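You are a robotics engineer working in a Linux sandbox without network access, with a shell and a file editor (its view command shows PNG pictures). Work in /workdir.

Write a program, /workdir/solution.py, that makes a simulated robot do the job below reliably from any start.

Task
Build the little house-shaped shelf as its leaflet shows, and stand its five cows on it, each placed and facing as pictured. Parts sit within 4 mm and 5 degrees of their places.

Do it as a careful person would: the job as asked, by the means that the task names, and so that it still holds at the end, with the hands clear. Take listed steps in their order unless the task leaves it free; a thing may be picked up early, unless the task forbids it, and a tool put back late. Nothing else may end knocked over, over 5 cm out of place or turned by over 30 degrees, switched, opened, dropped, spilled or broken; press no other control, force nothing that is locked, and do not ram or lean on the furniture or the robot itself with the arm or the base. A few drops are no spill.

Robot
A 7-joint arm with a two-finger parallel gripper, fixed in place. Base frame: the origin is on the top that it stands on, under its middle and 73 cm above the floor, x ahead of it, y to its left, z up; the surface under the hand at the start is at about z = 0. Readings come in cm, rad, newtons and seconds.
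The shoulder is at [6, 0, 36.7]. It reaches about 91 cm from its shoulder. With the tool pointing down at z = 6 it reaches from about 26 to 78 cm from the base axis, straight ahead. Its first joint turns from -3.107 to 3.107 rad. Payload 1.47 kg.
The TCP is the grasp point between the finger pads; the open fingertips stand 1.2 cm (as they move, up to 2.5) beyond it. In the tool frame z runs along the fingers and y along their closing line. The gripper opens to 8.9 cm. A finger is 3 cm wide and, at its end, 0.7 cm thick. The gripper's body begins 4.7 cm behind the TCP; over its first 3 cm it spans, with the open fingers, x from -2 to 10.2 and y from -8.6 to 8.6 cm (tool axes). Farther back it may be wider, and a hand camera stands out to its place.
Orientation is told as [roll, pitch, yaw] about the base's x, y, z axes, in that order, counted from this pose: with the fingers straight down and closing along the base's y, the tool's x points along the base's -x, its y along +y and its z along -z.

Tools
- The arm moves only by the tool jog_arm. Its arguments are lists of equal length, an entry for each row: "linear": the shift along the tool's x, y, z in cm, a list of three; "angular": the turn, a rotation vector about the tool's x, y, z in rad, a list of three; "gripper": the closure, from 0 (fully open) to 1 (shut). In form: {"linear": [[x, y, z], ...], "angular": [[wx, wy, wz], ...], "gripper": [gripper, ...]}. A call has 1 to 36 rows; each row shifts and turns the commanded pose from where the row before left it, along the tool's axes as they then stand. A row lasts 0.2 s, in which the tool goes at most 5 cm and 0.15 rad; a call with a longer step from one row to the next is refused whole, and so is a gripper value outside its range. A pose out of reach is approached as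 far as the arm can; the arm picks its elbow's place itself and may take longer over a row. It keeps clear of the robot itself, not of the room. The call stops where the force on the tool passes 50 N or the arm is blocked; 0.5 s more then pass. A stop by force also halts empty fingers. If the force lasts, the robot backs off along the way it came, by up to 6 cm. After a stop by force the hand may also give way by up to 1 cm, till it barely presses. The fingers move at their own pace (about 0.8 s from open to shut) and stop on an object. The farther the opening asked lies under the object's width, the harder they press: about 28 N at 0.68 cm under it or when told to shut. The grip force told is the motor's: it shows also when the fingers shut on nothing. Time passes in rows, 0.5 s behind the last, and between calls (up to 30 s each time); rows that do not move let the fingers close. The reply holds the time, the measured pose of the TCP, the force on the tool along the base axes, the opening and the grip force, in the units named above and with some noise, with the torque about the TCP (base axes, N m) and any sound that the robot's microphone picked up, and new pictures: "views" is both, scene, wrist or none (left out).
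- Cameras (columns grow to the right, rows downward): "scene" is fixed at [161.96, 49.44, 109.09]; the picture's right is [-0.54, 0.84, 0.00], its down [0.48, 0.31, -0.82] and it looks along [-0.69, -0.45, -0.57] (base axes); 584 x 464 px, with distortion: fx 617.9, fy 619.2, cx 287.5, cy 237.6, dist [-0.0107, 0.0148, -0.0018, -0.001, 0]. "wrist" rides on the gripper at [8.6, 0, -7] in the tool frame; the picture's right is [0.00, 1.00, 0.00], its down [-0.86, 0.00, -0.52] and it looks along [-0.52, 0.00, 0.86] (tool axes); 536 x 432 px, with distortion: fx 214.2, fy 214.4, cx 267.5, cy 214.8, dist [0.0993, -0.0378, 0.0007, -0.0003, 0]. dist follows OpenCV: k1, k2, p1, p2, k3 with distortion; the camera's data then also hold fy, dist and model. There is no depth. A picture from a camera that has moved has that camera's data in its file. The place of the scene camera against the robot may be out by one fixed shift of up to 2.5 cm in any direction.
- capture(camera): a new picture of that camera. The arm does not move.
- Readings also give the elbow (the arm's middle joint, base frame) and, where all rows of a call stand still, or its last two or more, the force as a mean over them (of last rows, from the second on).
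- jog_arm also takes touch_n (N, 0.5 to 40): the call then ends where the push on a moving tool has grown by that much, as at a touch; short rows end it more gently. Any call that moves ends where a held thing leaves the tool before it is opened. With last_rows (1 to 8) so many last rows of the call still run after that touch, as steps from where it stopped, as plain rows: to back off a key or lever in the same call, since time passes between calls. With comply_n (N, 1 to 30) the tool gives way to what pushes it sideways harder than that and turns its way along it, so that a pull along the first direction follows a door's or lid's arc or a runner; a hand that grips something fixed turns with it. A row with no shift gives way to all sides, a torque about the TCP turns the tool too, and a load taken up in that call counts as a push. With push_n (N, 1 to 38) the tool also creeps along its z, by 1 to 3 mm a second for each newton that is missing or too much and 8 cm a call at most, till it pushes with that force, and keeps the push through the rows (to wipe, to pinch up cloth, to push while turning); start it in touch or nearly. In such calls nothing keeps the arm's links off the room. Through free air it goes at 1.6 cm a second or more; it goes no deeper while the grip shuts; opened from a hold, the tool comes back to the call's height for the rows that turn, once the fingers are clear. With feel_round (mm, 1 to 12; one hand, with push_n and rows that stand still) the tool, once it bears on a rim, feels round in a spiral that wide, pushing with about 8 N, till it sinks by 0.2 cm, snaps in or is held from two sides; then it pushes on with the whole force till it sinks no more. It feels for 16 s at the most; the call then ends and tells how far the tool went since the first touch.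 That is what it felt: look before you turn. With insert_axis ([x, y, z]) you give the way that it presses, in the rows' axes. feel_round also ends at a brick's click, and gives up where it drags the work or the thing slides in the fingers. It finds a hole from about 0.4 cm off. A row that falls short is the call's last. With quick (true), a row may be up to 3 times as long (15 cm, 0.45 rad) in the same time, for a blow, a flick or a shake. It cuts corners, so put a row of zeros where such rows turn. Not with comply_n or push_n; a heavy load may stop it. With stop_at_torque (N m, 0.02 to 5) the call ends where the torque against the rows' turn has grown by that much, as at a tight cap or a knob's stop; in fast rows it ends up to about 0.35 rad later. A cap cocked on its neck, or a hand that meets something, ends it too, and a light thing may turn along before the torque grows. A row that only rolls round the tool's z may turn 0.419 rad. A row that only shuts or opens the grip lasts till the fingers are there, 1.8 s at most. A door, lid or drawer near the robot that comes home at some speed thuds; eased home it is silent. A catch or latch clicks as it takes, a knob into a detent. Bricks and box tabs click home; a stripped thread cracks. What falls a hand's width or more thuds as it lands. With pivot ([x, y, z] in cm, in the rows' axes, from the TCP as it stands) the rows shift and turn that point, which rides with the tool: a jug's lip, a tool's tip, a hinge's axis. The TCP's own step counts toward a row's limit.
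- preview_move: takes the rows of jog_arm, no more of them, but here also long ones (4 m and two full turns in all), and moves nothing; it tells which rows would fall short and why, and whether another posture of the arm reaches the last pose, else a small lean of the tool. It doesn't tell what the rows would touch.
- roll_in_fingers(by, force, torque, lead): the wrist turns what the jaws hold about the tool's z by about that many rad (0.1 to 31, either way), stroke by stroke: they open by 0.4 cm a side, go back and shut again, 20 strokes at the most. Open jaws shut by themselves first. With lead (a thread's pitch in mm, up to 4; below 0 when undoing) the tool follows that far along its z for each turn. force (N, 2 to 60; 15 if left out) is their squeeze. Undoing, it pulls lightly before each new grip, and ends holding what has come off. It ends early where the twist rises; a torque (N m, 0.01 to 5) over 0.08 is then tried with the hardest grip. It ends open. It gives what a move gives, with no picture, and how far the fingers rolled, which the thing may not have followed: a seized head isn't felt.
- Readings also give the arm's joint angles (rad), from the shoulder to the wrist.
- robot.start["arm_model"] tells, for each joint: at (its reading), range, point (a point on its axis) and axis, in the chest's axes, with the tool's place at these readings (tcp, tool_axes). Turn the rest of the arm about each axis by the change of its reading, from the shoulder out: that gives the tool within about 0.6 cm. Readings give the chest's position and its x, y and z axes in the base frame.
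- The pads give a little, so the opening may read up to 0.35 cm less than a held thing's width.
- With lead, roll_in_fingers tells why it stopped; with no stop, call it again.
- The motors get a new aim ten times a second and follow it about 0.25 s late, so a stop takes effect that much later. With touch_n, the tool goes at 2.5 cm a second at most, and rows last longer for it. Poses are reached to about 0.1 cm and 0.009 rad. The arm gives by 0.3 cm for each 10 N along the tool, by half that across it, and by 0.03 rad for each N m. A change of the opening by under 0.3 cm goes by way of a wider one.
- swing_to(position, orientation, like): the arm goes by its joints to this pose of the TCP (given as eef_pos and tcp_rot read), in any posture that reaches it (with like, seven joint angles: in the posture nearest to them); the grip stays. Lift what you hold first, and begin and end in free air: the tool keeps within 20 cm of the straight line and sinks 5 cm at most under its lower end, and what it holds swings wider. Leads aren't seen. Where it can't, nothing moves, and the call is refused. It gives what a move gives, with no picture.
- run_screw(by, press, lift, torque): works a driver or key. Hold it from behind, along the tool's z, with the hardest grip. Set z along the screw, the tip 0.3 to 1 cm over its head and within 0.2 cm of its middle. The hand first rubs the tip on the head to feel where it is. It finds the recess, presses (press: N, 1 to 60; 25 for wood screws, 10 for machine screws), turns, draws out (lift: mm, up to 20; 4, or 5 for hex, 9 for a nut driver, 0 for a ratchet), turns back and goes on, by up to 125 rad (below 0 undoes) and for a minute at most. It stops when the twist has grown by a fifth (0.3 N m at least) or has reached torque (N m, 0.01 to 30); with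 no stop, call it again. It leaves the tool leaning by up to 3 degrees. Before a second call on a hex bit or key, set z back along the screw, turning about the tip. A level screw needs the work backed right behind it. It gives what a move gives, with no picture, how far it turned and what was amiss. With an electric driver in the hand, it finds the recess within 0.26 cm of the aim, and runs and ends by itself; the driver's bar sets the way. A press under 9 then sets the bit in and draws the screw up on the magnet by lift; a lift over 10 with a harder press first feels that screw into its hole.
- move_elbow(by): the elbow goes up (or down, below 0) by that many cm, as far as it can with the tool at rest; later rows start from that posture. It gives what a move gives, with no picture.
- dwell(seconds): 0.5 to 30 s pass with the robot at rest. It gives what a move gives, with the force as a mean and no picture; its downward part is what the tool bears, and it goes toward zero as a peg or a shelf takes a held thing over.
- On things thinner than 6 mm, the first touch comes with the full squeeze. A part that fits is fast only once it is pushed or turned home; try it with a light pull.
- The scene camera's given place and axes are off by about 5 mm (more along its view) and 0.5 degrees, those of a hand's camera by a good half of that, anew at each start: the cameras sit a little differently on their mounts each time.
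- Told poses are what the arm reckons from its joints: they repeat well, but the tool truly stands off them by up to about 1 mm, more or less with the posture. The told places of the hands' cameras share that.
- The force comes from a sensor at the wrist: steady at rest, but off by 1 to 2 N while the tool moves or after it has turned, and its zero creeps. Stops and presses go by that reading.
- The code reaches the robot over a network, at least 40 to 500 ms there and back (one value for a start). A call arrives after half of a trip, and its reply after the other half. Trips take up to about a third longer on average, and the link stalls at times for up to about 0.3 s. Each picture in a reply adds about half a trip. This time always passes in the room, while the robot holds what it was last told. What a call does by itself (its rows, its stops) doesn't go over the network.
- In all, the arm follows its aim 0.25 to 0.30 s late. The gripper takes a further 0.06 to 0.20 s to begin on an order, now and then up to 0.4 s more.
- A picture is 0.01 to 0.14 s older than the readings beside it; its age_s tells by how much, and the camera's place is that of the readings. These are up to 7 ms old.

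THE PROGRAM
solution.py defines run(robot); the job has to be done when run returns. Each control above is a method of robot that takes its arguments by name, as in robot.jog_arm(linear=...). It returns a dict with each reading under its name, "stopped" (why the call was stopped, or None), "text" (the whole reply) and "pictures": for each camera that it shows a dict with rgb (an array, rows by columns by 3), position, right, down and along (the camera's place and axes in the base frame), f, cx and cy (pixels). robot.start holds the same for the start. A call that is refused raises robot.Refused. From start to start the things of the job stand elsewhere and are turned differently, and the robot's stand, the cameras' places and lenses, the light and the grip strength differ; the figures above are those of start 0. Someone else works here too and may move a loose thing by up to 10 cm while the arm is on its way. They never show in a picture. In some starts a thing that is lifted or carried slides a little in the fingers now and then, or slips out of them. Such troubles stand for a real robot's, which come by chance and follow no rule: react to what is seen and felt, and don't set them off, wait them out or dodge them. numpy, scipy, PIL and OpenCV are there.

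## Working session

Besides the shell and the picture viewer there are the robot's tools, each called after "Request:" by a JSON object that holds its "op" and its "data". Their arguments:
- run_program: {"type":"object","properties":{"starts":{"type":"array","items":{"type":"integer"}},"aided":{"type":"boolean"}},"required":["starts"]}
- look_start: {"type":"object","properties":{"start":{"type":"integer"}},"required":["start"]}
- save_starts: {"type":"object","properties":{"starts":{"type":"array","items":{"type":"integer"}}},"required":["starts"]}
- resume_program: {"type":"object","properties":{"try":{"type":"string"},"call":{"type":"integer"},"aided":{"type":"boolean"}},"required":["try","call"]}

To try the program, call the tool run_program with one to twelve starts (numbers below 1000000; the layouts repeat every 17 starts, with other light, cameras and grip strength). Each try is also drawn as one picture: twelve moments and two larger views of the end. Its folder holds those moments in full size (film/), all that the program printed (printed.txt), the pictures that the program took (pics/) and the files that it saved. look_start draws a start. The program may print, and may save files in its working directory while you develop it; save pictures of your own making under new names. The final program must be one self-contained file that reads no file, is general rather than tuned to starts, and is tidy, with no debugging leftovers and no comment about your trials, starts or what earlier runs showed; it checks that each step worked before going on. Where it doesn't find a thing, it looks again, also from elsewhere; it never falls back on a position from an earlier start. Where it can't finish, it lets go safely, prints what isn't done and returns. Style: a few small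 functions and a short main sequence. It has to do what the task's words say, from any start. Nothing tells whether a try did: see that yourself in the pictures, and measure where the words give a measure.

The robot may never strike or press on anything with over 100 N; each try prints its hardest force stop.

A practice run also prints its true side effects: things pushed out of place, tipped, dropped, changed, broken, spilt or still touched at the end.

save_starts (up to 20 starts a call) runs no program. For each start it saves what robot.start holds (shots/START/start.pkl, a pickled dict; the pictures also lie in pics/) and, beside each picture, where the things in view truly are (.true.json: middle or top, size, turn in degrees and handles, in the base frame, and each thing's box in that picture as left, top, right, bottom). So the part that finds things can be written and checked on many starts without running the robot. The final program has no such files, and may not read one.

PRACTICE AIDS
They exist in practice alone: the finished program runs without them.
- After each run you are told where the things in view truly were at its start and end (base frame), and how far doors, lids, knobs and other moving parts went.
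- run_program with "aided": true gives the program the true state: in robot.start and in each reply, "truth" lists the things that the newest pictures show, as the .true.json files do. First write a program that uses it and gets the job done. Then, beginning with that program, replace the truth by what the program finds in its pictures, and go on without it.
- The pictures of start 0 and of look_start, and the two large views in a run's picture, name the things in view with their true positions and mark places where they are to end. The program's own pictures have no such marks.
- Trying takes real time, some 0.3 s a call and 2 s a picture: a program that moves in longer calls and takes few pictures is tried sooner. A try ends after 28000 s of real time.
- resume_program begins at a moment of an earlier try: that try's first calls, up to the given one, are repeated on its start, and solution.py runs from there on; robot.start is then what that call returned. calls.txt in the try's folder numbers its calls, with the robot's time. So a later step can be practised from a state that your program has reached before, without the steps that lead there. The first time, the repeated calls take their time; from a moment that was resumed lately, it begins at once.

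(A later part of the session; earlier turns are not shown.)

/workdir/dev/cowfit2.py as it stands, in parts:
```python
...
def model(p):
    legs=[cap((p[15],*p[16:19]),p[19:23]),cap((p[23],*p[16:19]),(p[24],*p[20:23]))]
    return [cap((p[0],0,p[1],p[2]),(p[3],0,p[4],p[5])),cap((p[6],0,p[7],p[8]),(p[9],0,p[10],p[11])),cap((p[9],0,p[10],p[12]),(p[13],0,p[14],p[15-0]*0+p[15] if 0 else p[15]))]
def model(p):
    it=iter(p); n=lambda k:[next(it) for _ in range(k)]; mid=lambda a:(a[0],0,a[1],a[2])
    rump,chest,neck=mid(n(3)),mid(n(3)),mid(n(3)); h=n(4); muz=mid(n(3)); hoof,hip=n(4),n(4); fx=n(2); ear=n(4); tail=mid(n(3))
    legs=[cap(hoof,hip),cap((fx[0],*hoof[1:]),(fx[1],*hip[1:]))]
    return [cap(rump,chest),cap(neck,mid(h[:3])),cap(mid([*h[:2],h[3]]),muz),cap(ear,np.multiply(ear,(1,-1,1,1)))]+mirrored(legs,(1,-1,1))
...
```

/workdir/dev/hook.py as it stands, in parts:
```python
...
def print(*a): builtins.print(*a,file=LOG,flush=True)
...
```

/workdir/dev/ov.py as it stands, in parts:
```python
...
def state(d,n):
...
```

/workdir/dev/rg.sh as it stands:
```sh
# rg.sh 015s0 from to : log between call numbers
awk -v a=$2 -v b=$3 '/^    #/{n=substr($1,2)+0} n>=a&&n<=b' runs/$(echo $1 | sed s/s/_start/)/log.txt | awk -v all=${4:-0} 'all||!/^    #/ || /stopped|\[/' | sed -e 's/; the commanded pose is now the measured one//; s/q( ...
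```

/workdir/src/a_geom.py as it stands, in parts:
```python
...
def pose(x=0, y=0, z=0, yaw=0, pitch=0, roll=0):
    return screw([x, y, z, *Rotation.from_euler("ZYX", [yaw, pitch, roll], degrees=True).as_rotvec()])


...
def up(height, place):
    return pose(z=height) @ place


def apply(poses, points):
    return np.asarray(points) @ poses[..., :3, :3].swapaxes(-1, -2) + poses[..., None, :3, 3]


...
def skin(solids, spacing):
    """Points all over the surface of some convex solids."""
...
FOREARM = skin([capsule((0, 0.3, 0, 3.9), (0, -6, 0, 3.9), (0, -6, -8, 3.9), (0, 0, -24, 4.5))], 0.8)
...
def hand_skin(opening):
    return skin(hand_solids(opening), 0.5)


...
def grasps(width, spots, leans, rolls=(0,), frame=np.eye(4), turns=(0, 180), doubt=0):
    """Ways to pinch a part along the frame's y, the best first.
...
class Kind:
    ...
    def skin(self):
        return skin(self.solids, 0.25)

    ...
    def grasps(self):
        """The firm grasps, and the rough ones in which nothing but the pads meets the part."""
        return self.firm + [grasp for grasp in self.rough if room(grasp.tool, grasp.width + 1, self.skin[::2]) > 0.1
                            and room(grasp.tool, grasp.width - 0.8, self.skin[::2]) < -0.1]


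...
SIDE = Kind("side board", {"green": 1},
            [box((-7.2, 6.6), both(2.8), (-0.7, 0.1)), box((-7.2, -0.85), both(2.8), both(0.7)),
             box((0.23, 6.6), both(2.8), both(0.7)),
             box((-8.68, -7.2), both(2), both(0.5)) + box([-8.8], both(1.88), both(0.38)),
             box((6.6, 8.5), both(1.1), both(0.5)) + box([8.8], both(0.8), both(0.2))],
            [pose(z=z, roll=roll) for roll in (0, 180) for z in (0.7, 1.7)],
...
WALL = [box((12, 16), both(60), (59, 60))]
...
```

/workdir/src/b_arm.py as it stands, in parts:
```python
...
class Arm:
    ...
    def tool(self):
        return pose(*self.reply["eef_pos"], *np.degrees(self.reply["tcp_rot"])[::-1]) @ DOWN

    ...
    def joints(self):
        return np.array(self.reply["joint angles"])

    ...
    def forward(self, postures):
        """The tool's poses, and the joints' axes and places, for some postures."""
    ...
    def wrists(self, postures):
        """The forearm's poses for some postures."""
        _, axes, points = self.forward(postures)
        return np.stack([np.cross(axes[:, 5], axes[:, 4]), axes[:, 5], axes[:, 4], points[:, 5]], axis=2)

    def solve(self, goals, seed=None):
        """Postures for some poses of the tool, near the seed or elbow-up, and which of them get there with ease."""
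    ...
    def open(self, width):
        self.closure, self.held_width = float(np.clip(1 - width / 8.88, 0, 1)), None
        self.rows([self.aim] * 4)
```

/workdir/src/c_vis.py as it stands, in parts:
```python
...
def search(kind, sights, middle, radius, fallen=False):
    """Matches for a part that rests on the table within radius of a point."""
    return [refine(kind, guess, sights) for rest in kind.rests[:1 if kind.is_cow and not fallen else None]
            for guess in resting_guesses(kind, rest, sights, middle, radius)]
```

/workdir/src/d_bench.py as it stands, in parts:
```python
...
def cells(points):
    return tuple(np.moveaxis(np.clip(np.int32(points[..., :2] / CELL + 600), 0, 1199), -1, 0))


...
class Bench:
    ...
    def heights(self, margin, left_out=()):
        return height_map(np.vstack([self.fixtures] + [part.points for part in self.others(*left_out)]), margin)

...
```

View /workdir/runs/022_start96/film.png

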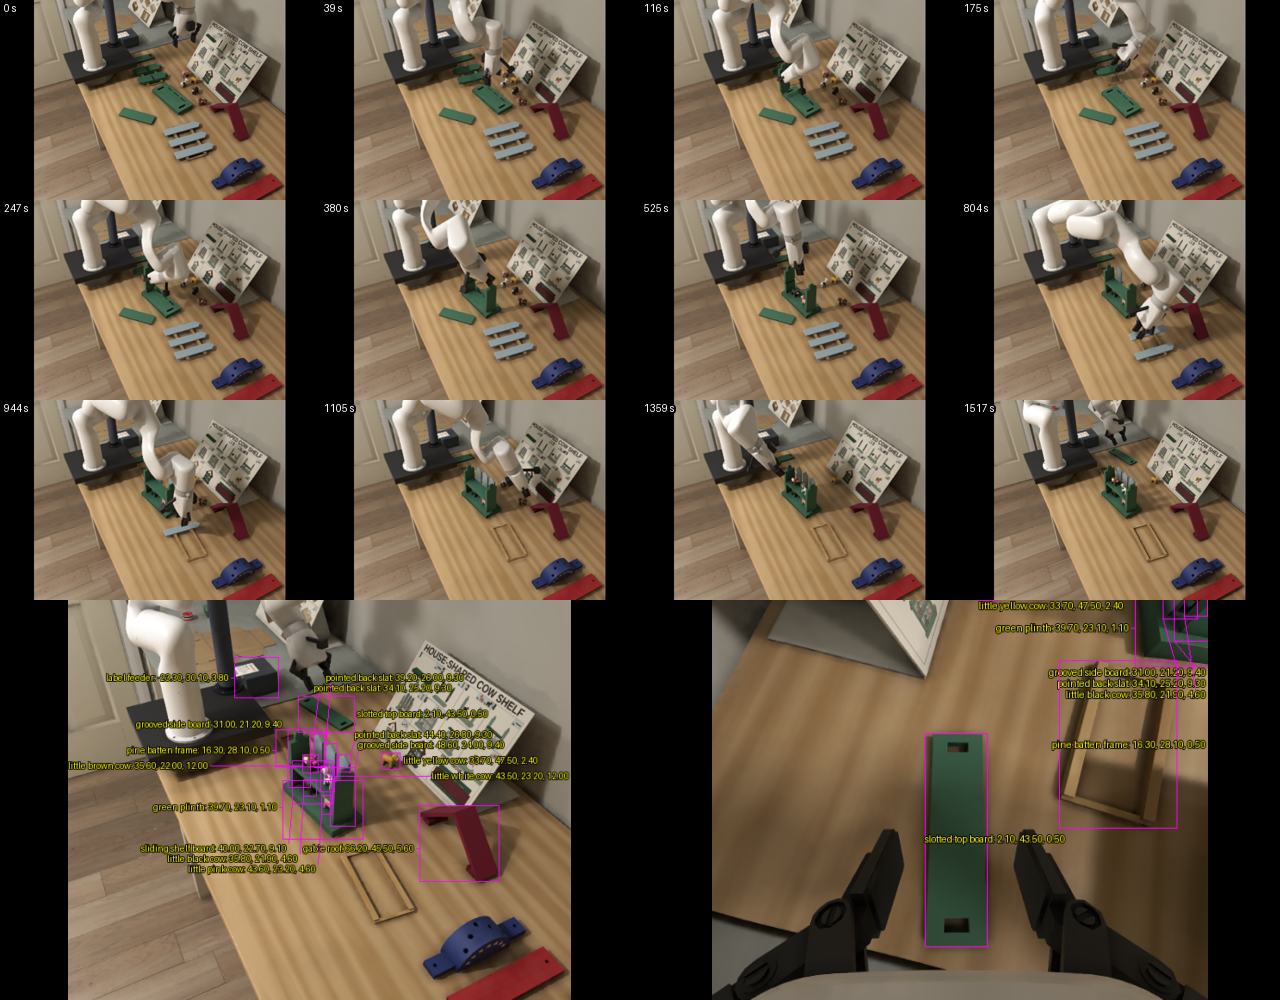

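```bash
cd /workdir; grep -n "#615\|#584\|#583\|#609" runs/022_start96/log.txt | cut -c1-200; cat > /tmp/t.py <<'EOF'
__name__='x'
exec(open('dev/ov.py').read())
b,r=state('runs/022_start96',614)
b.fixtures=np.vstack([b.fixtures,apply(b.leaflet.place,skin(WALL,.5))])
part=b.parts[5]; b.held=part; b.in_hand=inv(b.arm.tool)@part.place; arm=b.arm
print(arm.joints, arm.forward(arm.joints[None])[0][0][:3,3], arm.tool[:3,3])
lifts=np.array([pose(z=z) for z in range(40)])
rise,ok=arm.solve(lifts@up(3,arm.aim),arm.joints)
H=np.maximum(b.heights(.6),1.5); body=np.vstack([hand_skin(5.6),apply(b.in_hand,part.kind.skin[::9])])
for i in range(0,40,4):
    t=arm.forward(rise[i:i+1])[0][0]; w=arm.wrists(rise[i:i+1])[0]
    o=[]
    for pl,bd in((t,body),(w,FOREARM)):
        p=apply(pl,bd); bad=p[p[:,2]<=H[cells(p)]]; o.append((len(bad),bad.mean(0).round(1) if len(bad) else ''))
    print(i,ok[i],rise[i].round(2),o)
print(apply(b.leaflet.place,WALL[0]).round(0))
EOF
python /tmp/t.py; sh dev/rg.sh 022s92 457 480 1 | cut -c1-330
```

```text
763:    #583 jog 32  t1412 (-1.31 30.73 27.66) F(-0.1 0.1 -0.7) w 5.62 28.1 q(1.3 0.2 0.4 2.0 0.1 1.7 -3.0)  
764:    #584 swi 0  t1413 (-1.27 30.75 27.67) F(0.8 -0.1 -0.1) w 0.0 23.1 q(1.3 0.2 0.4 2.0 0.1 1.7 -3.0) the held thing left the tool; the commanded pose is now the measured one ['heard: thud']
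802:    #609 swi 0  t1469 (-0.68 42.82 5.21) F(-0.5 -0.7 -0.2) w 6.84 0.1 q(2.1 0.6 -0.1 2.2 -1.0 0.8 2.6)  
811:    #615 jog 6  t1479 (-0.63 42.79 5.70) F(0.2 -0.1 -0.2) w 5.62 27.7 q(2.1 0.6 -0.1 2.2 -1.0 0.8 2.6)  
[ 2.105  0.7   -0.112  2.131 -0.984  0.791  2.649] [-0.56061866 42.76382632  2.67642517] [-0.61 42.78  2.71]
0 True [ 2.1   0.61 -0.11  2.17 -0.96  0.83  2.6 ] [(0, ''), (0, '')]
4 True [ 2.1   0.49 -0.1   2.21 -0.92  0.88  2.53] [(0, ''), (32, array([-8.8, 22.7, 53.9]))]
8 True [ 2.11  0.38 -0.09  2.23 -0.87  0.94  2.46] [(0, ''), (81, array([-9. , 21.9, 55.8]))]
12 True [ 2.11  0.28 -0.09  2.24 -0.83  1.01  2.38] [(0, ''), (127, array([-9.1, 21.3, 57.5]))]
16 True [ 2.12  0.19 -0.08  2.24 -0.79  1.09  2.31] [(0, ''), (157, array([-9. , 20.8, 59.3]))]
20 True [ 2.12  0.11 -0.08  2.21 -0.76  1.17  2.24] [(0, ''), (164, array([-8.9, 20.4, 60.8]))]
24 True [ 2.13  0.05 -0.08  2.18 -0.74  1.26  2.18] [(0, ''), (149, array([-8.9, 20.3, 62. ]))]
28 True [ 2.14 -0.01 -0.07  2.12 -0.72  1.34  2.11] [(0, ''), (132, array([-9. , 20.2, 63.3]))]
32 True [ 2.15 -0.05 -0.07  2.06 -0.7   1.43  2.05] [(0, ''), (122, array([-9.2, 20.3, 65. ]))]
36 True [ 2.16 -0.07 -0.07  1.98 -0.69  1.52  1.99] [(0, ''), (128, array([-9.3, 20.3, 67. ]))]
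[[ 99.  73.  59.]
 [100.  73.  60.]
 [-20.  73.  59.]
 [-20.  73.  60.]
 [100.  77.  59.]
 [100.  77.  60.]
 [-20.  77.  59.]
 [-20.  77.  60.]]
#457 jog 1 V t1052 (21.39 -33.05 25.38) F(-2.3 -.6 .2) w 2.55 .0   
stock#457 side  3 q0.97 v0.51 (.02 .00 .02)(-.1 .0 -.4)
stock#457 side  4 q1.00 v0.41 (-.02 .02 .01)(.2 -.1 .4)
stock#457 shelf 6 q0.97 v0.23 (-.00 .17 .02)(.1 -.0 .3)
stock#457 slat 7 q0.85 v0.45 (-.01 -.00 -.02)(.0 -.1 .0)
stock#457 slat 8 q0.92 v0.47 (.01 -.04 -.00)(.3 .1 -.0)
stock#457 slat 9 q0.87 v0.50 (.01 -.03 .01)(.2 .1 .0)
stock#457 pink  11 q0.93 v0.49 (.15 .02 .04)(.2 -.3 1.6)
stock#457 brown 12 q0.87 v1.00 (.08 .12 .01)(.1 .5 1.0)
stock#457 black 14 q0.81 v0.46 (.13 .06 -.06)(-.2 -.3 2.1)
PLAN#457 white cow : 13 g0 park(10 -24 2)
#458 jog 4  t1058 (21.39 -33.05 25.38) F(-2.3 -.5 .2) w 3.15 .0   
#459 swi 0  t1060 (33.65 -26.76 23.30) F(-.2 .4 .1) w 3.15 .1   
#460 swi 0  t1062 (44.26 -15.40 21.45) F(.1 .8 .3) w 3.15 .1   
#461 swi 0  t1064 (50.33 1.11 19.62) F(-1.1 -.4 .8) w 3.15 .2   
#462 jog 16  t1068 (50.35 1.05 8.58) F(-.8 -.2 .2) w 3.15 .0   
#463 jog 1 V t1070 (50.33 1.03 8.58) F(-1.0 -.1 .5) w 3.15 .0   
check#463 white  q0.88 v0.99 c0.00 (.05 .06 .00)(.0 -.0 -.4)
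find#463 white  True  q0.89 v0.99 (.07 -.08 .01)(.0 .0 -.3) 
#464 jog 1  t1071 (50.42 .98 8.59) F(-1.0 -.2 .4) w 3.15 .1   
#465 jog 15 touch=6 t1075 (50.42 .99 2.94) F(.0 -.2 .0) w 3.15 .0   
#466 jog 4  t1077 (50.42 .98 2.95) F(.1 .0 .4) w 2.06 27.8   
#467 jog 5  t1079 (50.40 .96 5.92) F(-.1 -.0 -.5) w 2.06 27.8   
#468 jog 21  t1084 (50.39 .92 20.00) F(.0 -.0 -.4) w 2.06 27.6   
#469 swi 0  t1086 (35.45 -18.79 25.68) F(1.0 1.0 -.6) w 2.06 28.3   
#470 swi 0  t1089 (9.66 -24.83 19.91) F(.4 .2 -.3) w 2.06 28.0   
#471 jog 19  t1093 (9.65 -24.89 9.55) F(.3 .6 -.4) w 2.06 27.9  st 17: the arm was blocked (arm near the robot's body) ['stops so far: 1']
Setback: st 17: the arm was blocked (arm near the robot's body)
#472 jog 4  t1095 (9.65 -24.90 9.56) F(.4 .5 -.3) w 2.06 28.0   ['stops so far: 1']
#473 jog 1  t1096 (9.65 -24.90 9.56) F(.6 .5 -.3) w 2.06 27.9   ['stops so far: 1']
#474 jog 15  t1100 (9.68 -25.05 19.61) F(.6 .2 -.4) w 2.06 28.5   ['stops so far: 1']
#475 swi 0  t1102 (31.57 -22.53 26.25) F(1.3 .9 -.4) w 2.06 27.8   ['stops so far: 1']
#476 swi 0  t1105 (46.85 -11.56 26.96) F(1.3 .9 -.5) w 2.03 27.9   ['stops so far: 1']
#477 swi 0  t1106 (56.04 5.66 19.88) F(.3 .1 -.2) w 2.03 27.7   ['stops so far: 1']
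#478 jog 19  t1111 (56.06 5.59 6.98) F(.5 .2 -.1) w 2.03 27.8   ['stops so far: 1']
#479 jog 16 touch=5 t1115 (56.05 5.61 2.95) F(-.1 .2 -.1) w 2.03 27.9   ['stops so far: 1']
#480 jog 4  t1117 (56.07 5.61 2.97) F(-.1 .2 -.0) w 2.55 .0   ['stops so far: 1']
```

```bash
cd /workdir; grep -h "near the robot" runs/0*/log.txt | grep "#" | cut -c1-200; grep -n " #46[789]\| #47[01]" runs/022_start92/log.txt | cut -c1-200; grep -c "meet the robot" runs/02*/log.txt | grep -v ":0"; grep -h -o "the arm would meet[a-z' ]*" runs/0*/log.txt | sort | uniq -c; sed -n 470,473p runs/022_start92/calls.txt | cut -c1-400
```

```text
    #471 jog 19  t1093 (9.65 -24.89 9.55) F(0.3 0.6 -0.4) w 2.06 27.9 q(-2.2 -0.1 0.9 3.0 0.4 0.2 -0.1) stopped in row 17: the arm was blocked (arm near the robot's body); the commanded pose is now th
591:    #467 jog 5  t1079 (50.40 0.96 5.92) F(-0.1 -0.0 -0.5) w 2.06 27.8 q(0.0 0.5 0.0 2.3 -0.0 0.3 -2.0)  
592:    #468 jog 21  t1084 (50.39 0.92 20.00) F(0.0 -0.0 -0.4) w 2.06 27.6 q(-0.0 0.1 0.0 2.3 -0.0 0.7 -2.0)  
593:    #469 swi 0  t1086 (35.45 -18.79 25.68) F(1.0 1.0 -0.6) w 2.06 28.3 q(-1.1 -0.4 0.4 2.6 0.4 0.9 -1.2)  
594:    #470 swi 0  t1089 (9.66 -24.83 19.91) F(0.4 0.2 -0.3) w 2.06 28.0 q(-2.3 -0.9 1.0 2.9 0.8 1.0 -0.5)  
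595:    #471 jog 19  t1093 (9.65 -24.89 9.55) F(0.3 0.6 -0.4) w 2.06 27.9 q(-2.2 -0.1 0.9 3.0 0.4 0.2 -0.1) stopped in row 17: the arm was blocked (arm near the robot's body); the commanded pose is no
runs/021_start62/log.txt:1
runs/021_start77/log.txt:11
     18 the arm would meet the robot's body
470 1088.9 s swing_to
471 1093.4 s jog_arm
472 1095.0 s jog_arm
473 1096.0 s jog_arm
```

View /workdir/runs/022_start92/film.png

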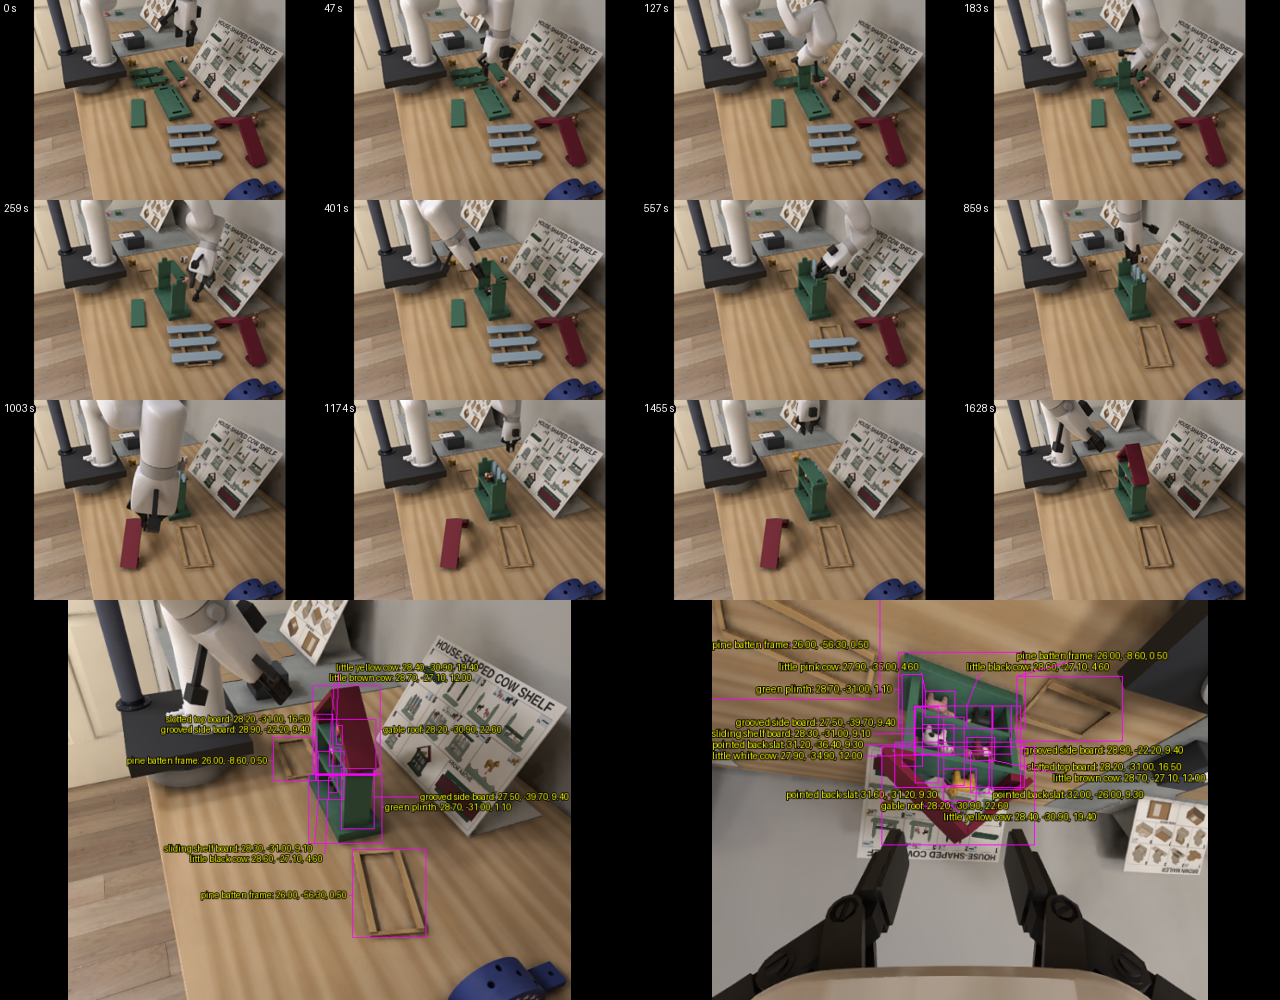

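```bash
cd /workdir; cat > /tmp/t.py <<'EOF'
__name__='x'
exec(open('dev/ov.py').read())
import re
b,r=state('runs/022_start96',614); arm=b.arm
Q=[];B=[];N=[]
for f in sorted(glob.glob('runs/01[6-9]*/log.txt')+glob.glob('runs/02*/log.txt')):
    for l in open(f):
        m=re.search(r' q\(([-\d. ]+)\)',l)
        if m and l.startswith('    #'): Q.append([float(x) for x in m[1].split()]); B.append("robot's body" in l); N.append(f[5:-8]+l.split()[0])
Q=np.array(Q);B=np.array(B); T,ax,P=arm.forward(Q); S=arm.model['point']; print(S.round(1))
w=P[:,5]; d=norm(w[:,:2]-S[0,:2],axis=1); e=P[:,3]
for i in np.nonzero(B)[0]: print(N[i],Q[i],'wrist',w[i].round(0),'d %.1f'%d[i],'elbow',e[i].round(0),'tcp',T[i,:3,3].round(0))
for lo,hi in((0,30),(30,36),(36,42),(42,48),(48,55),(55,99)):
    s=(w[:,2]>=lo)&(w[:,2]<hi)&~B; print(lo,hi,s.sum(),np.percentile(d[s],[0,.1,.5,2,10]).round(1))
pd=norm(e[:,:2]-(-10.5,20),axis=1); print('elbow-pole',np.percentile(pd,[0,.01,.1,1]).round(1),[N[i] for i in np.argsort(pd)[:5]])
EOF
python /tmp/t.py | uniq -f1
```

```text
[[  6.    0.   36.7]
 [  4.7   2.   65.9]
 [  7.7  -2.2  66.4]
 [ 26.2 -28.5  52.1]
 [ 30.6 -34.7  42.4]]
016_start20#332 [-1.7  0.4  0.7  2.8  1.8 -0.   1.7] wrist [ 19. -19.  29.] d 22.8 elbow [  7. -15.  62.] tcp [ 18. -18.   3.]
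018_start24#660 [-0.3 -0.5  0.4  3.1 -2.  -0.2  2.2] wrist [21.  1. 39.] d 14.9 elbow [-3.  5. 65.] tcp [27.  8. 15.]
018_start24#698 [ 0.1 -0.2  0.1  3.1 -2.4 -0.   2.4] wrist [21.  3. 35.] d 15.0 elbow [ 5.  0. 66.] tcp [20.  8. 10.]
018_start34#548 [-0.9 -0.8  0.3  3.1  1.3  0.6 -1.7] wrist [17. -7. 43.] d 13.6 elbow [-4. 15. 61.] tcp [ 32. -15.  24.]
021_start62#894 [ 0.2 -0.8  0.3  3.2  0.5  0.7 -1. ] wrist [16.  5. 41.] d 11.6 elbow [-12.  -2.  61.] tcp [25.  9. 16.]
021_start77#296 [-1.9 -0.9  1.3  2.8 -2.6 -0.1 -2.5] wrist [ 27. -12.  42.] d 23.5 elbow [18. 19. 56.] tcp [ 22. -28.  22.]
021_start77#360 [-1.9 -0.9  1.3  2.8 -2.7 -0.1 -2.5] wrist [ 27. -12.  42.] d 23.5 elbow [18. 19. 56.] tcp [ 21. -28.  22.]
021_start77#376 [-1.9 -0.9  1.3  2.8 -2.6 -0.1 -2.5] wrist [ 27. -12.  42.] d 23.5 elbow [18. 19. 56.] tcp [ 22. -28.  22.]
021_start77#456 [-1.9 -0.9  1.3  2.8 -2.7 -0.1 -2.5] wrist [ 27. -12.  42.] d 23.5 elbow [18. 19. 56.] tcp [ 21. -28.  22.]
022_start92#471 [-2.2 -0.1  0.9  3.   0.4  0.2 -0.1] wrist [ 11. -17.  34.] d 17.9 elbow [ 9. -3. 66.] tcp [ 10. -25.  10.]
0 30 6532 [13.9 15.9 18.8 22.6 29. ]
30 36 10260 [13.9 17.5 20.1 21.  26.9]
36 42 9278 [11.  14.9 18.  20.6 26.6]
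42 48 12540 [12.6 15.5 16.  18.5 21.3]
48 55 8308 [11.6 16.2 17.4 20.  27.2]
55 99 2925 [15.2 15.2 19.9 24.9 24.9]
elbow-pole [ 5.4  6.1 11.5 16.5] ['022_start96#635', '022_start96#634', '022_start96#614', '022_start96#613', '022_start96#612']
```

```bash
cd /workdir; grep -v "^    #" runs/022_start88/log.txt | sed -n 1,62p | cut -c1-330; grep -B2 "Setback: the fingers met" runs/022_start88/log.txt | cut -c1-200
```

```text
SURVEY [ 0.3024 -0.1993  0.7747 -0.0013 -0.0027 -0.0005] [('plint', '(44.7 -27.2 0.1)'), ('leafl', '(44.0 -53.7 0.0)'), ('roof', '(20.8 -37.3 -0.0)'), ('side ', '(69.0 -19.0 1.7)'), ('side ', '(77.7 -16.9 1.7)'), ('top b', '(75.0 -36.3 0.5)'), ('shelf', '(55.9 -6.5 0.6)'), ('slat', '(25.3 -17.6 1.4)'), ('slat', '(18.6 -17.8 1.4)
PLAN#23 side board : 3 g81 park(69 -19 2)
  check#27 side b q1.00 v0.73 c0.51 (0.11 0.12 0.02)(-0.0 -0.0 0.0)
  find#27 side b True  q1.00 v0.73 (-0.10 -0.13 0.02)(0.0 0.0 0.0) 
Setback: the fingers met something beside the side board
  find#47 side b True FALLEN q0.93 v1.00 (68.8 -19.0 1.7)(-77 0 0) 
PLAN#47 side board : 3 g17 park(69 -19 2)
  check#51 side b q0.95 v0.62 c0.51 (-0.04 0.11 0.01)(-0.0 -0.0 -0.0)
  find#51 side b True  q0.95 v0.62 (0.05 -0.11 0.01)(0.0 0.0 -0.0) 
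  check#55 side b q0.99 v0.29 c0.49 (0.02 0.03 0.02)(-0.0 0.0 -0.2)
  find#63 side b True  q0.95 v0.75 (-0.03 0.10 0.01)(0.0 -0.0 0.0) 
PLAN#63 side board : 3 g79 park(69 -19 2)
  check#67 side b q0.97 v1.00 c0.51 (0.03 0.03 0.01)(-0.0 -0.0 -0.1)
  find#67 side b True  q0.98 v1.00 (-0.03 -0.03 0.01)(0.0 0.0 -0.1) 
Setback: the fingers met something beside the side board
  find#86 side b True FALLEN q0.92 v1.00 (69.0 -18.8 1.7)(-77 0 0) 
PLAN#86 side board : 3 g83 park(69 -19 2)
  check#90 side b q0.97 v0.91 c0.51 (-0.01 0.13 -0.00)(-0.0 -0.0 -0.1)
  find#90 side b True  q0.97 v0.91 (0.02 -0.13 -0.00)(0.0 0.0 -0.1) 
  check#94 side b q0.87 v0.52 c0.53 (-0.34 0.12 0.04)(-0.0 0.0 1.7)
  find#102 side b True  q0.94 v0.98 (0.23 -0.09 0.01)(0.0 0.0 1.4) 
PLAN#102 side board : 3 g83 park(69 -19 2)
  check#106 side b q0.96 v0.91 c0.51 (0.01 0.04 0.04)(-0.0 -0.0 0.0)
  check#106 side b q0.03 v0.88 c0.49 (-1.02 0.05 0.01)(0.0 0.0 1.7)
  find#106 side b True  q0.94 v0.84 (1.45 0.11 0.01)(0.0 0.0 0.6) 
  find#106 side b True  q0.96 v0.91 (-0.01 -0.04 0.04)(0.0 0.0 0.0) 
  check#110 side b q0.87 v0.51 c0.53 (-0.34 0.07 0.01)(-0.0 0.0 1.7)
  find#118 side b True  q0.92 v0.99 (0.23 -0.03 0.02)(0.0 0.0 1.8) 
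PLAN#118 side board : 3 g16 park(69 -19 2)
  check#122 side b q1.00 v1.00 c0.51 (-0.02 -0.03 0.01)(-0.0 -0.0 0.1)
  check#122 side b q0.02 v0.67 c0.49 (-0.72 -0.25 0.01)(-0.0 -0.0 1.2)
  find#122 side b True  q0.98 v0.65 (1.25 0.43 0.00)(0.0 0.0 1.2) 
  find#122 side b True  q1.00 v1.00 (0.01 0.03 0.01)(0.0 0.0 0.1) 
  check#126 side b q0.99 v0.57 c0.57 (-0.07 0.03 0.01)(-0.0 -0.0 -0.1)
  find#136 side b True  q0.93 v1.00 (0.04 0.10 0.04)(0.0 0.0 0.2) 
PLAN#136 side board : 3 g0 home
  check#141 side b q0.97 v0.82 c0.51 (0.01 0.06 0.00)(0.0 0.0 -0.1)
  find#141 side b True  q0.98 v0.82 (-0.00 -0.06 0.00)(-0.0 -0.0 -0.1) 
  check#145 side b q0.99 v0.59 c0.60 (-0.06 0.03 -0.02)(-0.0 -0.0 -0.0)
  house#151 q0.99 v0.30 (-0.13 0.10 0.00)(0.0 0.0 -0.1)
  push#159 to 0.80 at (-0.010 0.004 0.816) 
  push#160 to -0.10 at (-0.054 -0.043 0.076) TOUCH
  verify#169 side  3 q0.97 v0.64 (0.01 0.01 0.00)(0.1 0.0 0.2)
PLAN#169 side board : 4 g103 park(69 -19 2)
  check#175 side b q0.96 v0.93 c0.49 (0.05 -0.07 0.04)(-0.0 -0.0 0.2)
  find#175 side b True  q0.97 v0.93 (-0.06 0.06 0.04)(0.0 0.0 0.2) 
Setback: the fingers met something beside the side board
  find#194 side b True FALLEN q0.93 v1.00 (80.3 -16.3 1.7)(-75 0 0) 
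  stock#194 side  3 q0.98 v0.62 (-0.01 0.01 -0.00)(0.2 -0.0 0.1)
PLAN#194 side board : 4 g79 park(69 -19 2)
  check#198 side b q0.96 v1.00 c0.51 (-0.00 0.10 0.01)(-0.0 -0.0 -0.1)
  find#198 side b True  q0.96 v1.00 (0.01 -0.10 0.01)(0.0 0.0 -0.1) 
Setback: the fingers met something beside the side board
  find#217 side b True FALLEN q0.95 v1.00 (80.4 -16.3 1.7)(-75 0 -0) 
  stock#217 side  3 q0.96 v0.62 (-0.01 0.02 0.00)(0.2 0.0 0.2)
PLAN#217 side board : 4 g103 park(69 -19 2)
  check#224 side b q0.94 v0.93 c0.49 (0.02 -0.00 0.06)(-0.0 -0.0 -0.0)
  find#224 side b True  q0.94 v0.93 (-0.02 0.00 0.06)(0.0 0.0 0.0) 
Setback: the fingers met something beside the side board
  find#243 side b True FALLEN q0.95 v1.00 (80.5 -16.3 1.7)(-75 0 -0) 
  stock#243 side  3 q0.95 v0.63 (-0.00 -0.00 0.01)(0.2 0.0 0.1)
PLAN#243 side board : 4 g37 park(69 -19 2)
    #28 jog 1  t89 (67.23 -15.93 6.93) F(-2.2 -0.7 0.4) w 6.8 0.1 q(-0.5 1.0 0.1 1.3 0.4 1.0 -2.5)  
    #29 jog 9 touch=6 t91 (67.86 -15.81 3.69) F(-0.2 1.0 0.8) w 6.8 0.1 q(-0.5 1.1 0.1 1.2 0.4 1.0 -2.5) stopped in row 9 
Setback: the fingers met something beside the side board
--
    #68 jog 1  t188 (67.41 -16.15 6.58) F(1.3 0.4 -0.7) w 6.8 0.1 q(-0.3 0.8 0.1 1.6 0.1 0.5 -2.2)  
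    #69 jog 10 touch=6 t191 (67.98 -16.07 3.53) F(0.4 0.1 1.2) w 6.8 0.6 q(-0.3 0.9 0.1 1.6 0.1 0.5 -2.2) stopped in row 10 
Setback: the fingers met something beside the side board
--
    #176 jog 1  t433 (78.75 -13.62 6.74) F(-0.8 0.7 0.3) w 6.8 0.0 q(-0.2 1.2 0.0 0.9 0.1 0.9 1.0)  
    #177 jog 10 touch=6 t436 (79.23 -13.50 3.55) F(0.1 -0.2 -0.0) w 6.8 0.3 q(-0.2 1.4 0.0 0.7 0.1 0.9 1.1) stopped in row 10 
Setback: the fingers met something beside the side board
--
    #199 jog 1  t487 (78.78 -13.72 6.54) F(0.7 -0.0 -0.4) w 6.8 0.2 q(-0.2 1.2 0.0 0.9 0.1 0.9 -2.1)  
    #200 jog 10 touch=6 t490 (79.26 -13.65 3.56) F(0.1 0.2 0.6) w 6.8 0.1 q(-0.2 1.4 0.0 0.7 0.1 0.9 -2.1) stopped in row 10 
Setback: the fingers met something beside the side board
--
    #225 jog 1  t547 (78.79 -13.69 6.63) F(-0.4 0.1 0.7) w 6.8 0.1 q(-0.2 1.2 0.0 0.9 0.1 0.9 1.0)  
    #226 jog 10 touch=6 t550 (79.31 -13.56 3.57) F(0.2 -0.1 0.8) w 6.8 0.0 q(-0.2 1.4 0.0 0.7 0.1 0.9 1.0) stopped in row 10 
Setback: the fingers met something beside the side board
```

```bash
cd /workdir; sh dev/rg.sh 022s96 520 577 | grep -v stock | cut -c1-200; grep SURVEY runs/022_start96/log.txt | cut -c1-420; sh dev/rg.sh 022s87 434 520 | grep -v "stock" | cut -c1-200
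```

```text
PLAN#520 top board : 5 g0 home
check#527 top bo q0.96 v0.44 c-.03 (-.04 -.01 .01)(.0 .0 .3)
find#527 top bo True  q0.97 v0.53 (-.03 1.43 .01)(-.0 .0 .3) 
Setback: the top board is not where it was
find#548 top bo True FALLEN q0.85 v1.00 (-1.3 27.9 .5)(-90 0 0) 
PLAN#548 top board : 5 g7 home
check#552 top bo q0.96 v0.37 c0.00 (-.03 -.00 .01)(-.0 -.0 -.0)
find#552 top bo True  q0.96 v0.53 (-.02 1.38 .01)(.0 -.0 .0) 
Setback: the top board is not where it was
find#573 top bo True FALLEN q0.83 v1.00 (-1.3 27.9 .5)(90 -0 -0) 
PLAN#573 top board : 5 g0 home
check#577 top bo q0.95 v0.41 c0.44 (-.01 -.05 .01)(-.0 .0 -.0)
find#577 top bo True  q0.95 v0.42 (-.01 -.05 .01)(-.0 .0 -.0) 
SURVEY [ 0.0326 -0.0586  0.0248  0.0027  0.0023 -0.0032] [('plint', '(40.2 29.2 0.0)'), ('leafl', '(39.4 60.8 0.0)'), ('roof', '(66.2 45.5 -0.0)'), ('side ', '(20.7 27.8 1.7)'), ('side ', '(11.7 28.6 1.8)'), ('top b', '(-1.3 28.0 0.5)'), ('shelf', '(43.3 8.3 0.6)'), ('slat', '(60.9 23.4 1.4)'), ('slat', '(74.3 21.7 1.3)'), ('slat', '(67.6 22.5 1.3)'), ('yello', '(33.6 47.4 2.4)'), ('pink ', '(26.3 45.6 2.4)'), ('brow
PLAN#434 brown cow : 12 g5 home
check#442 brown  q0.89 v1.00 c0.00 (.02 -.02 .01)(-.0 -.0 .7)
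find#442 brown  True  q0.91 v1.00 (-.02 .02 .01)(.0 .0 .7) 
push#460 to -.10 at (.010 .000 -.035) 
verify#467 brown 12 q0.92 v0.78 (.18 -.20 -.04)(.3 -.0 1.5)
PLAN#471 ACCEPT CORRECT
PLAN#476 white cow : 13 g4 home
check#481 white  q0.90 v1.00 c0.00 (.03 .04 .01)(-.0 .0 -.8)
find#481 white  True  q0.92 v1.00 (-.02 -.05 .01)(.0 .0 -.8) 
push#500 to -.10 at (-.041 -.006 -.060) 
verify#511 white 13 q0.84 v0.91 (-.00 -.32 -.06)(.3 -.7 2.9)
PLAN#517 ACCEPT CORRECT
```

```bash
cd /workdir; cat > /tmp/t.py <<'EOF'
__name__='x'
exec(open('dev/ov.py').read())
for i in (0,1,2,3,6,16,17,21,26,37,79,81,83,99,103):
    g=SIDE.grasps[i]; h=apply(pose(z=1.7)@g.tool,hand_skin(g.width+1.2)); l=h[h[:,2]<1.0]
    print(i,g.doubt,h[:,2].min().round(2),(l.min(0).round(1),l.max(0).round(1)) if len(l) else '')
EOF
python /tmp/t.py; for d in runs/01[6-9]* runs/02*; do grep -e '^PLAN' -e '^Setback' $d/log.txt | grep -B1 --no-group-separator -e "met something" -e "not properly" | grep PLAN | sed "s/^/${d#runs/} /" ; done | cut -c1-70
```

```text
0 0.0 1.41 
1 0.0 1.34 
2 0.0 1.41 
3 0.0 1.4 
6 0.0 1.41 
16 0.0 1.36 
17 0.0 1.43 
21 0.0 1.36 
26 0.0 1.36 
37 0.0 1.43 
79 0.2 0.34 (array([-4.6, -4. ,  0.3]), array([-1.4, -3.2,  1. ]))
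81 0.2 0.4 (array([-4. , -4. ,  0.4]), array([-2.8, -3.2,  1. ]))
83 0.2 0.4 (array([-3.4, -4. ,  0.4]), array([-2. , -3.2,  1. ]))
99 0.2 0.4 (array([ 4.5, -4. ,  0.4]), array([ 5.7, -3.2,  1. ]))
103 0.2 0.34 (array([-4.6, -4. ,  0.3]), array([-1.5, -3.2,  1. ]))
016_start20 PLAN#324 slat : 9 g14 park(36 -0 0)
016_start20 PLAN#351 slat : 9 g15 park(36 -0 0)
016_start21 PLAN#47 side board : 6 g497 park(73 -17 2)
016_start22 PLAN#203 slat : 7 g0 home
018_start24 PLAN#656 yellow cow : 10 g2 home
018_start28 PLAN#276 shelf board : 4 g310 park(61 2 3)
018_start29 PLAN#69 side board : 5 g497 park(73 -22 2)
018_start29 PLAN#94 side board : 5 g500 park(73 -22 2)
018_start29 PLAN#147 side board : 5 g79 park(73 -22 2)
020_start54 PLAN#1000 slat : 9 g14 park(25 -18 1)
022_start88 PLAN#23 side board : 3 g81 park(69 -19 2)
022_start88 PLAN#63 side board : 3 g79 park(69 -19 2)
022_start88 PLAN#169 side board : 4 g103 park(69 -19 2)
022_start88 PLAN#194 side board : 4 g79 park(69 -19 2)
022_start88 PLAN#217 side board : 4 g103 park(69 -19 2)
```

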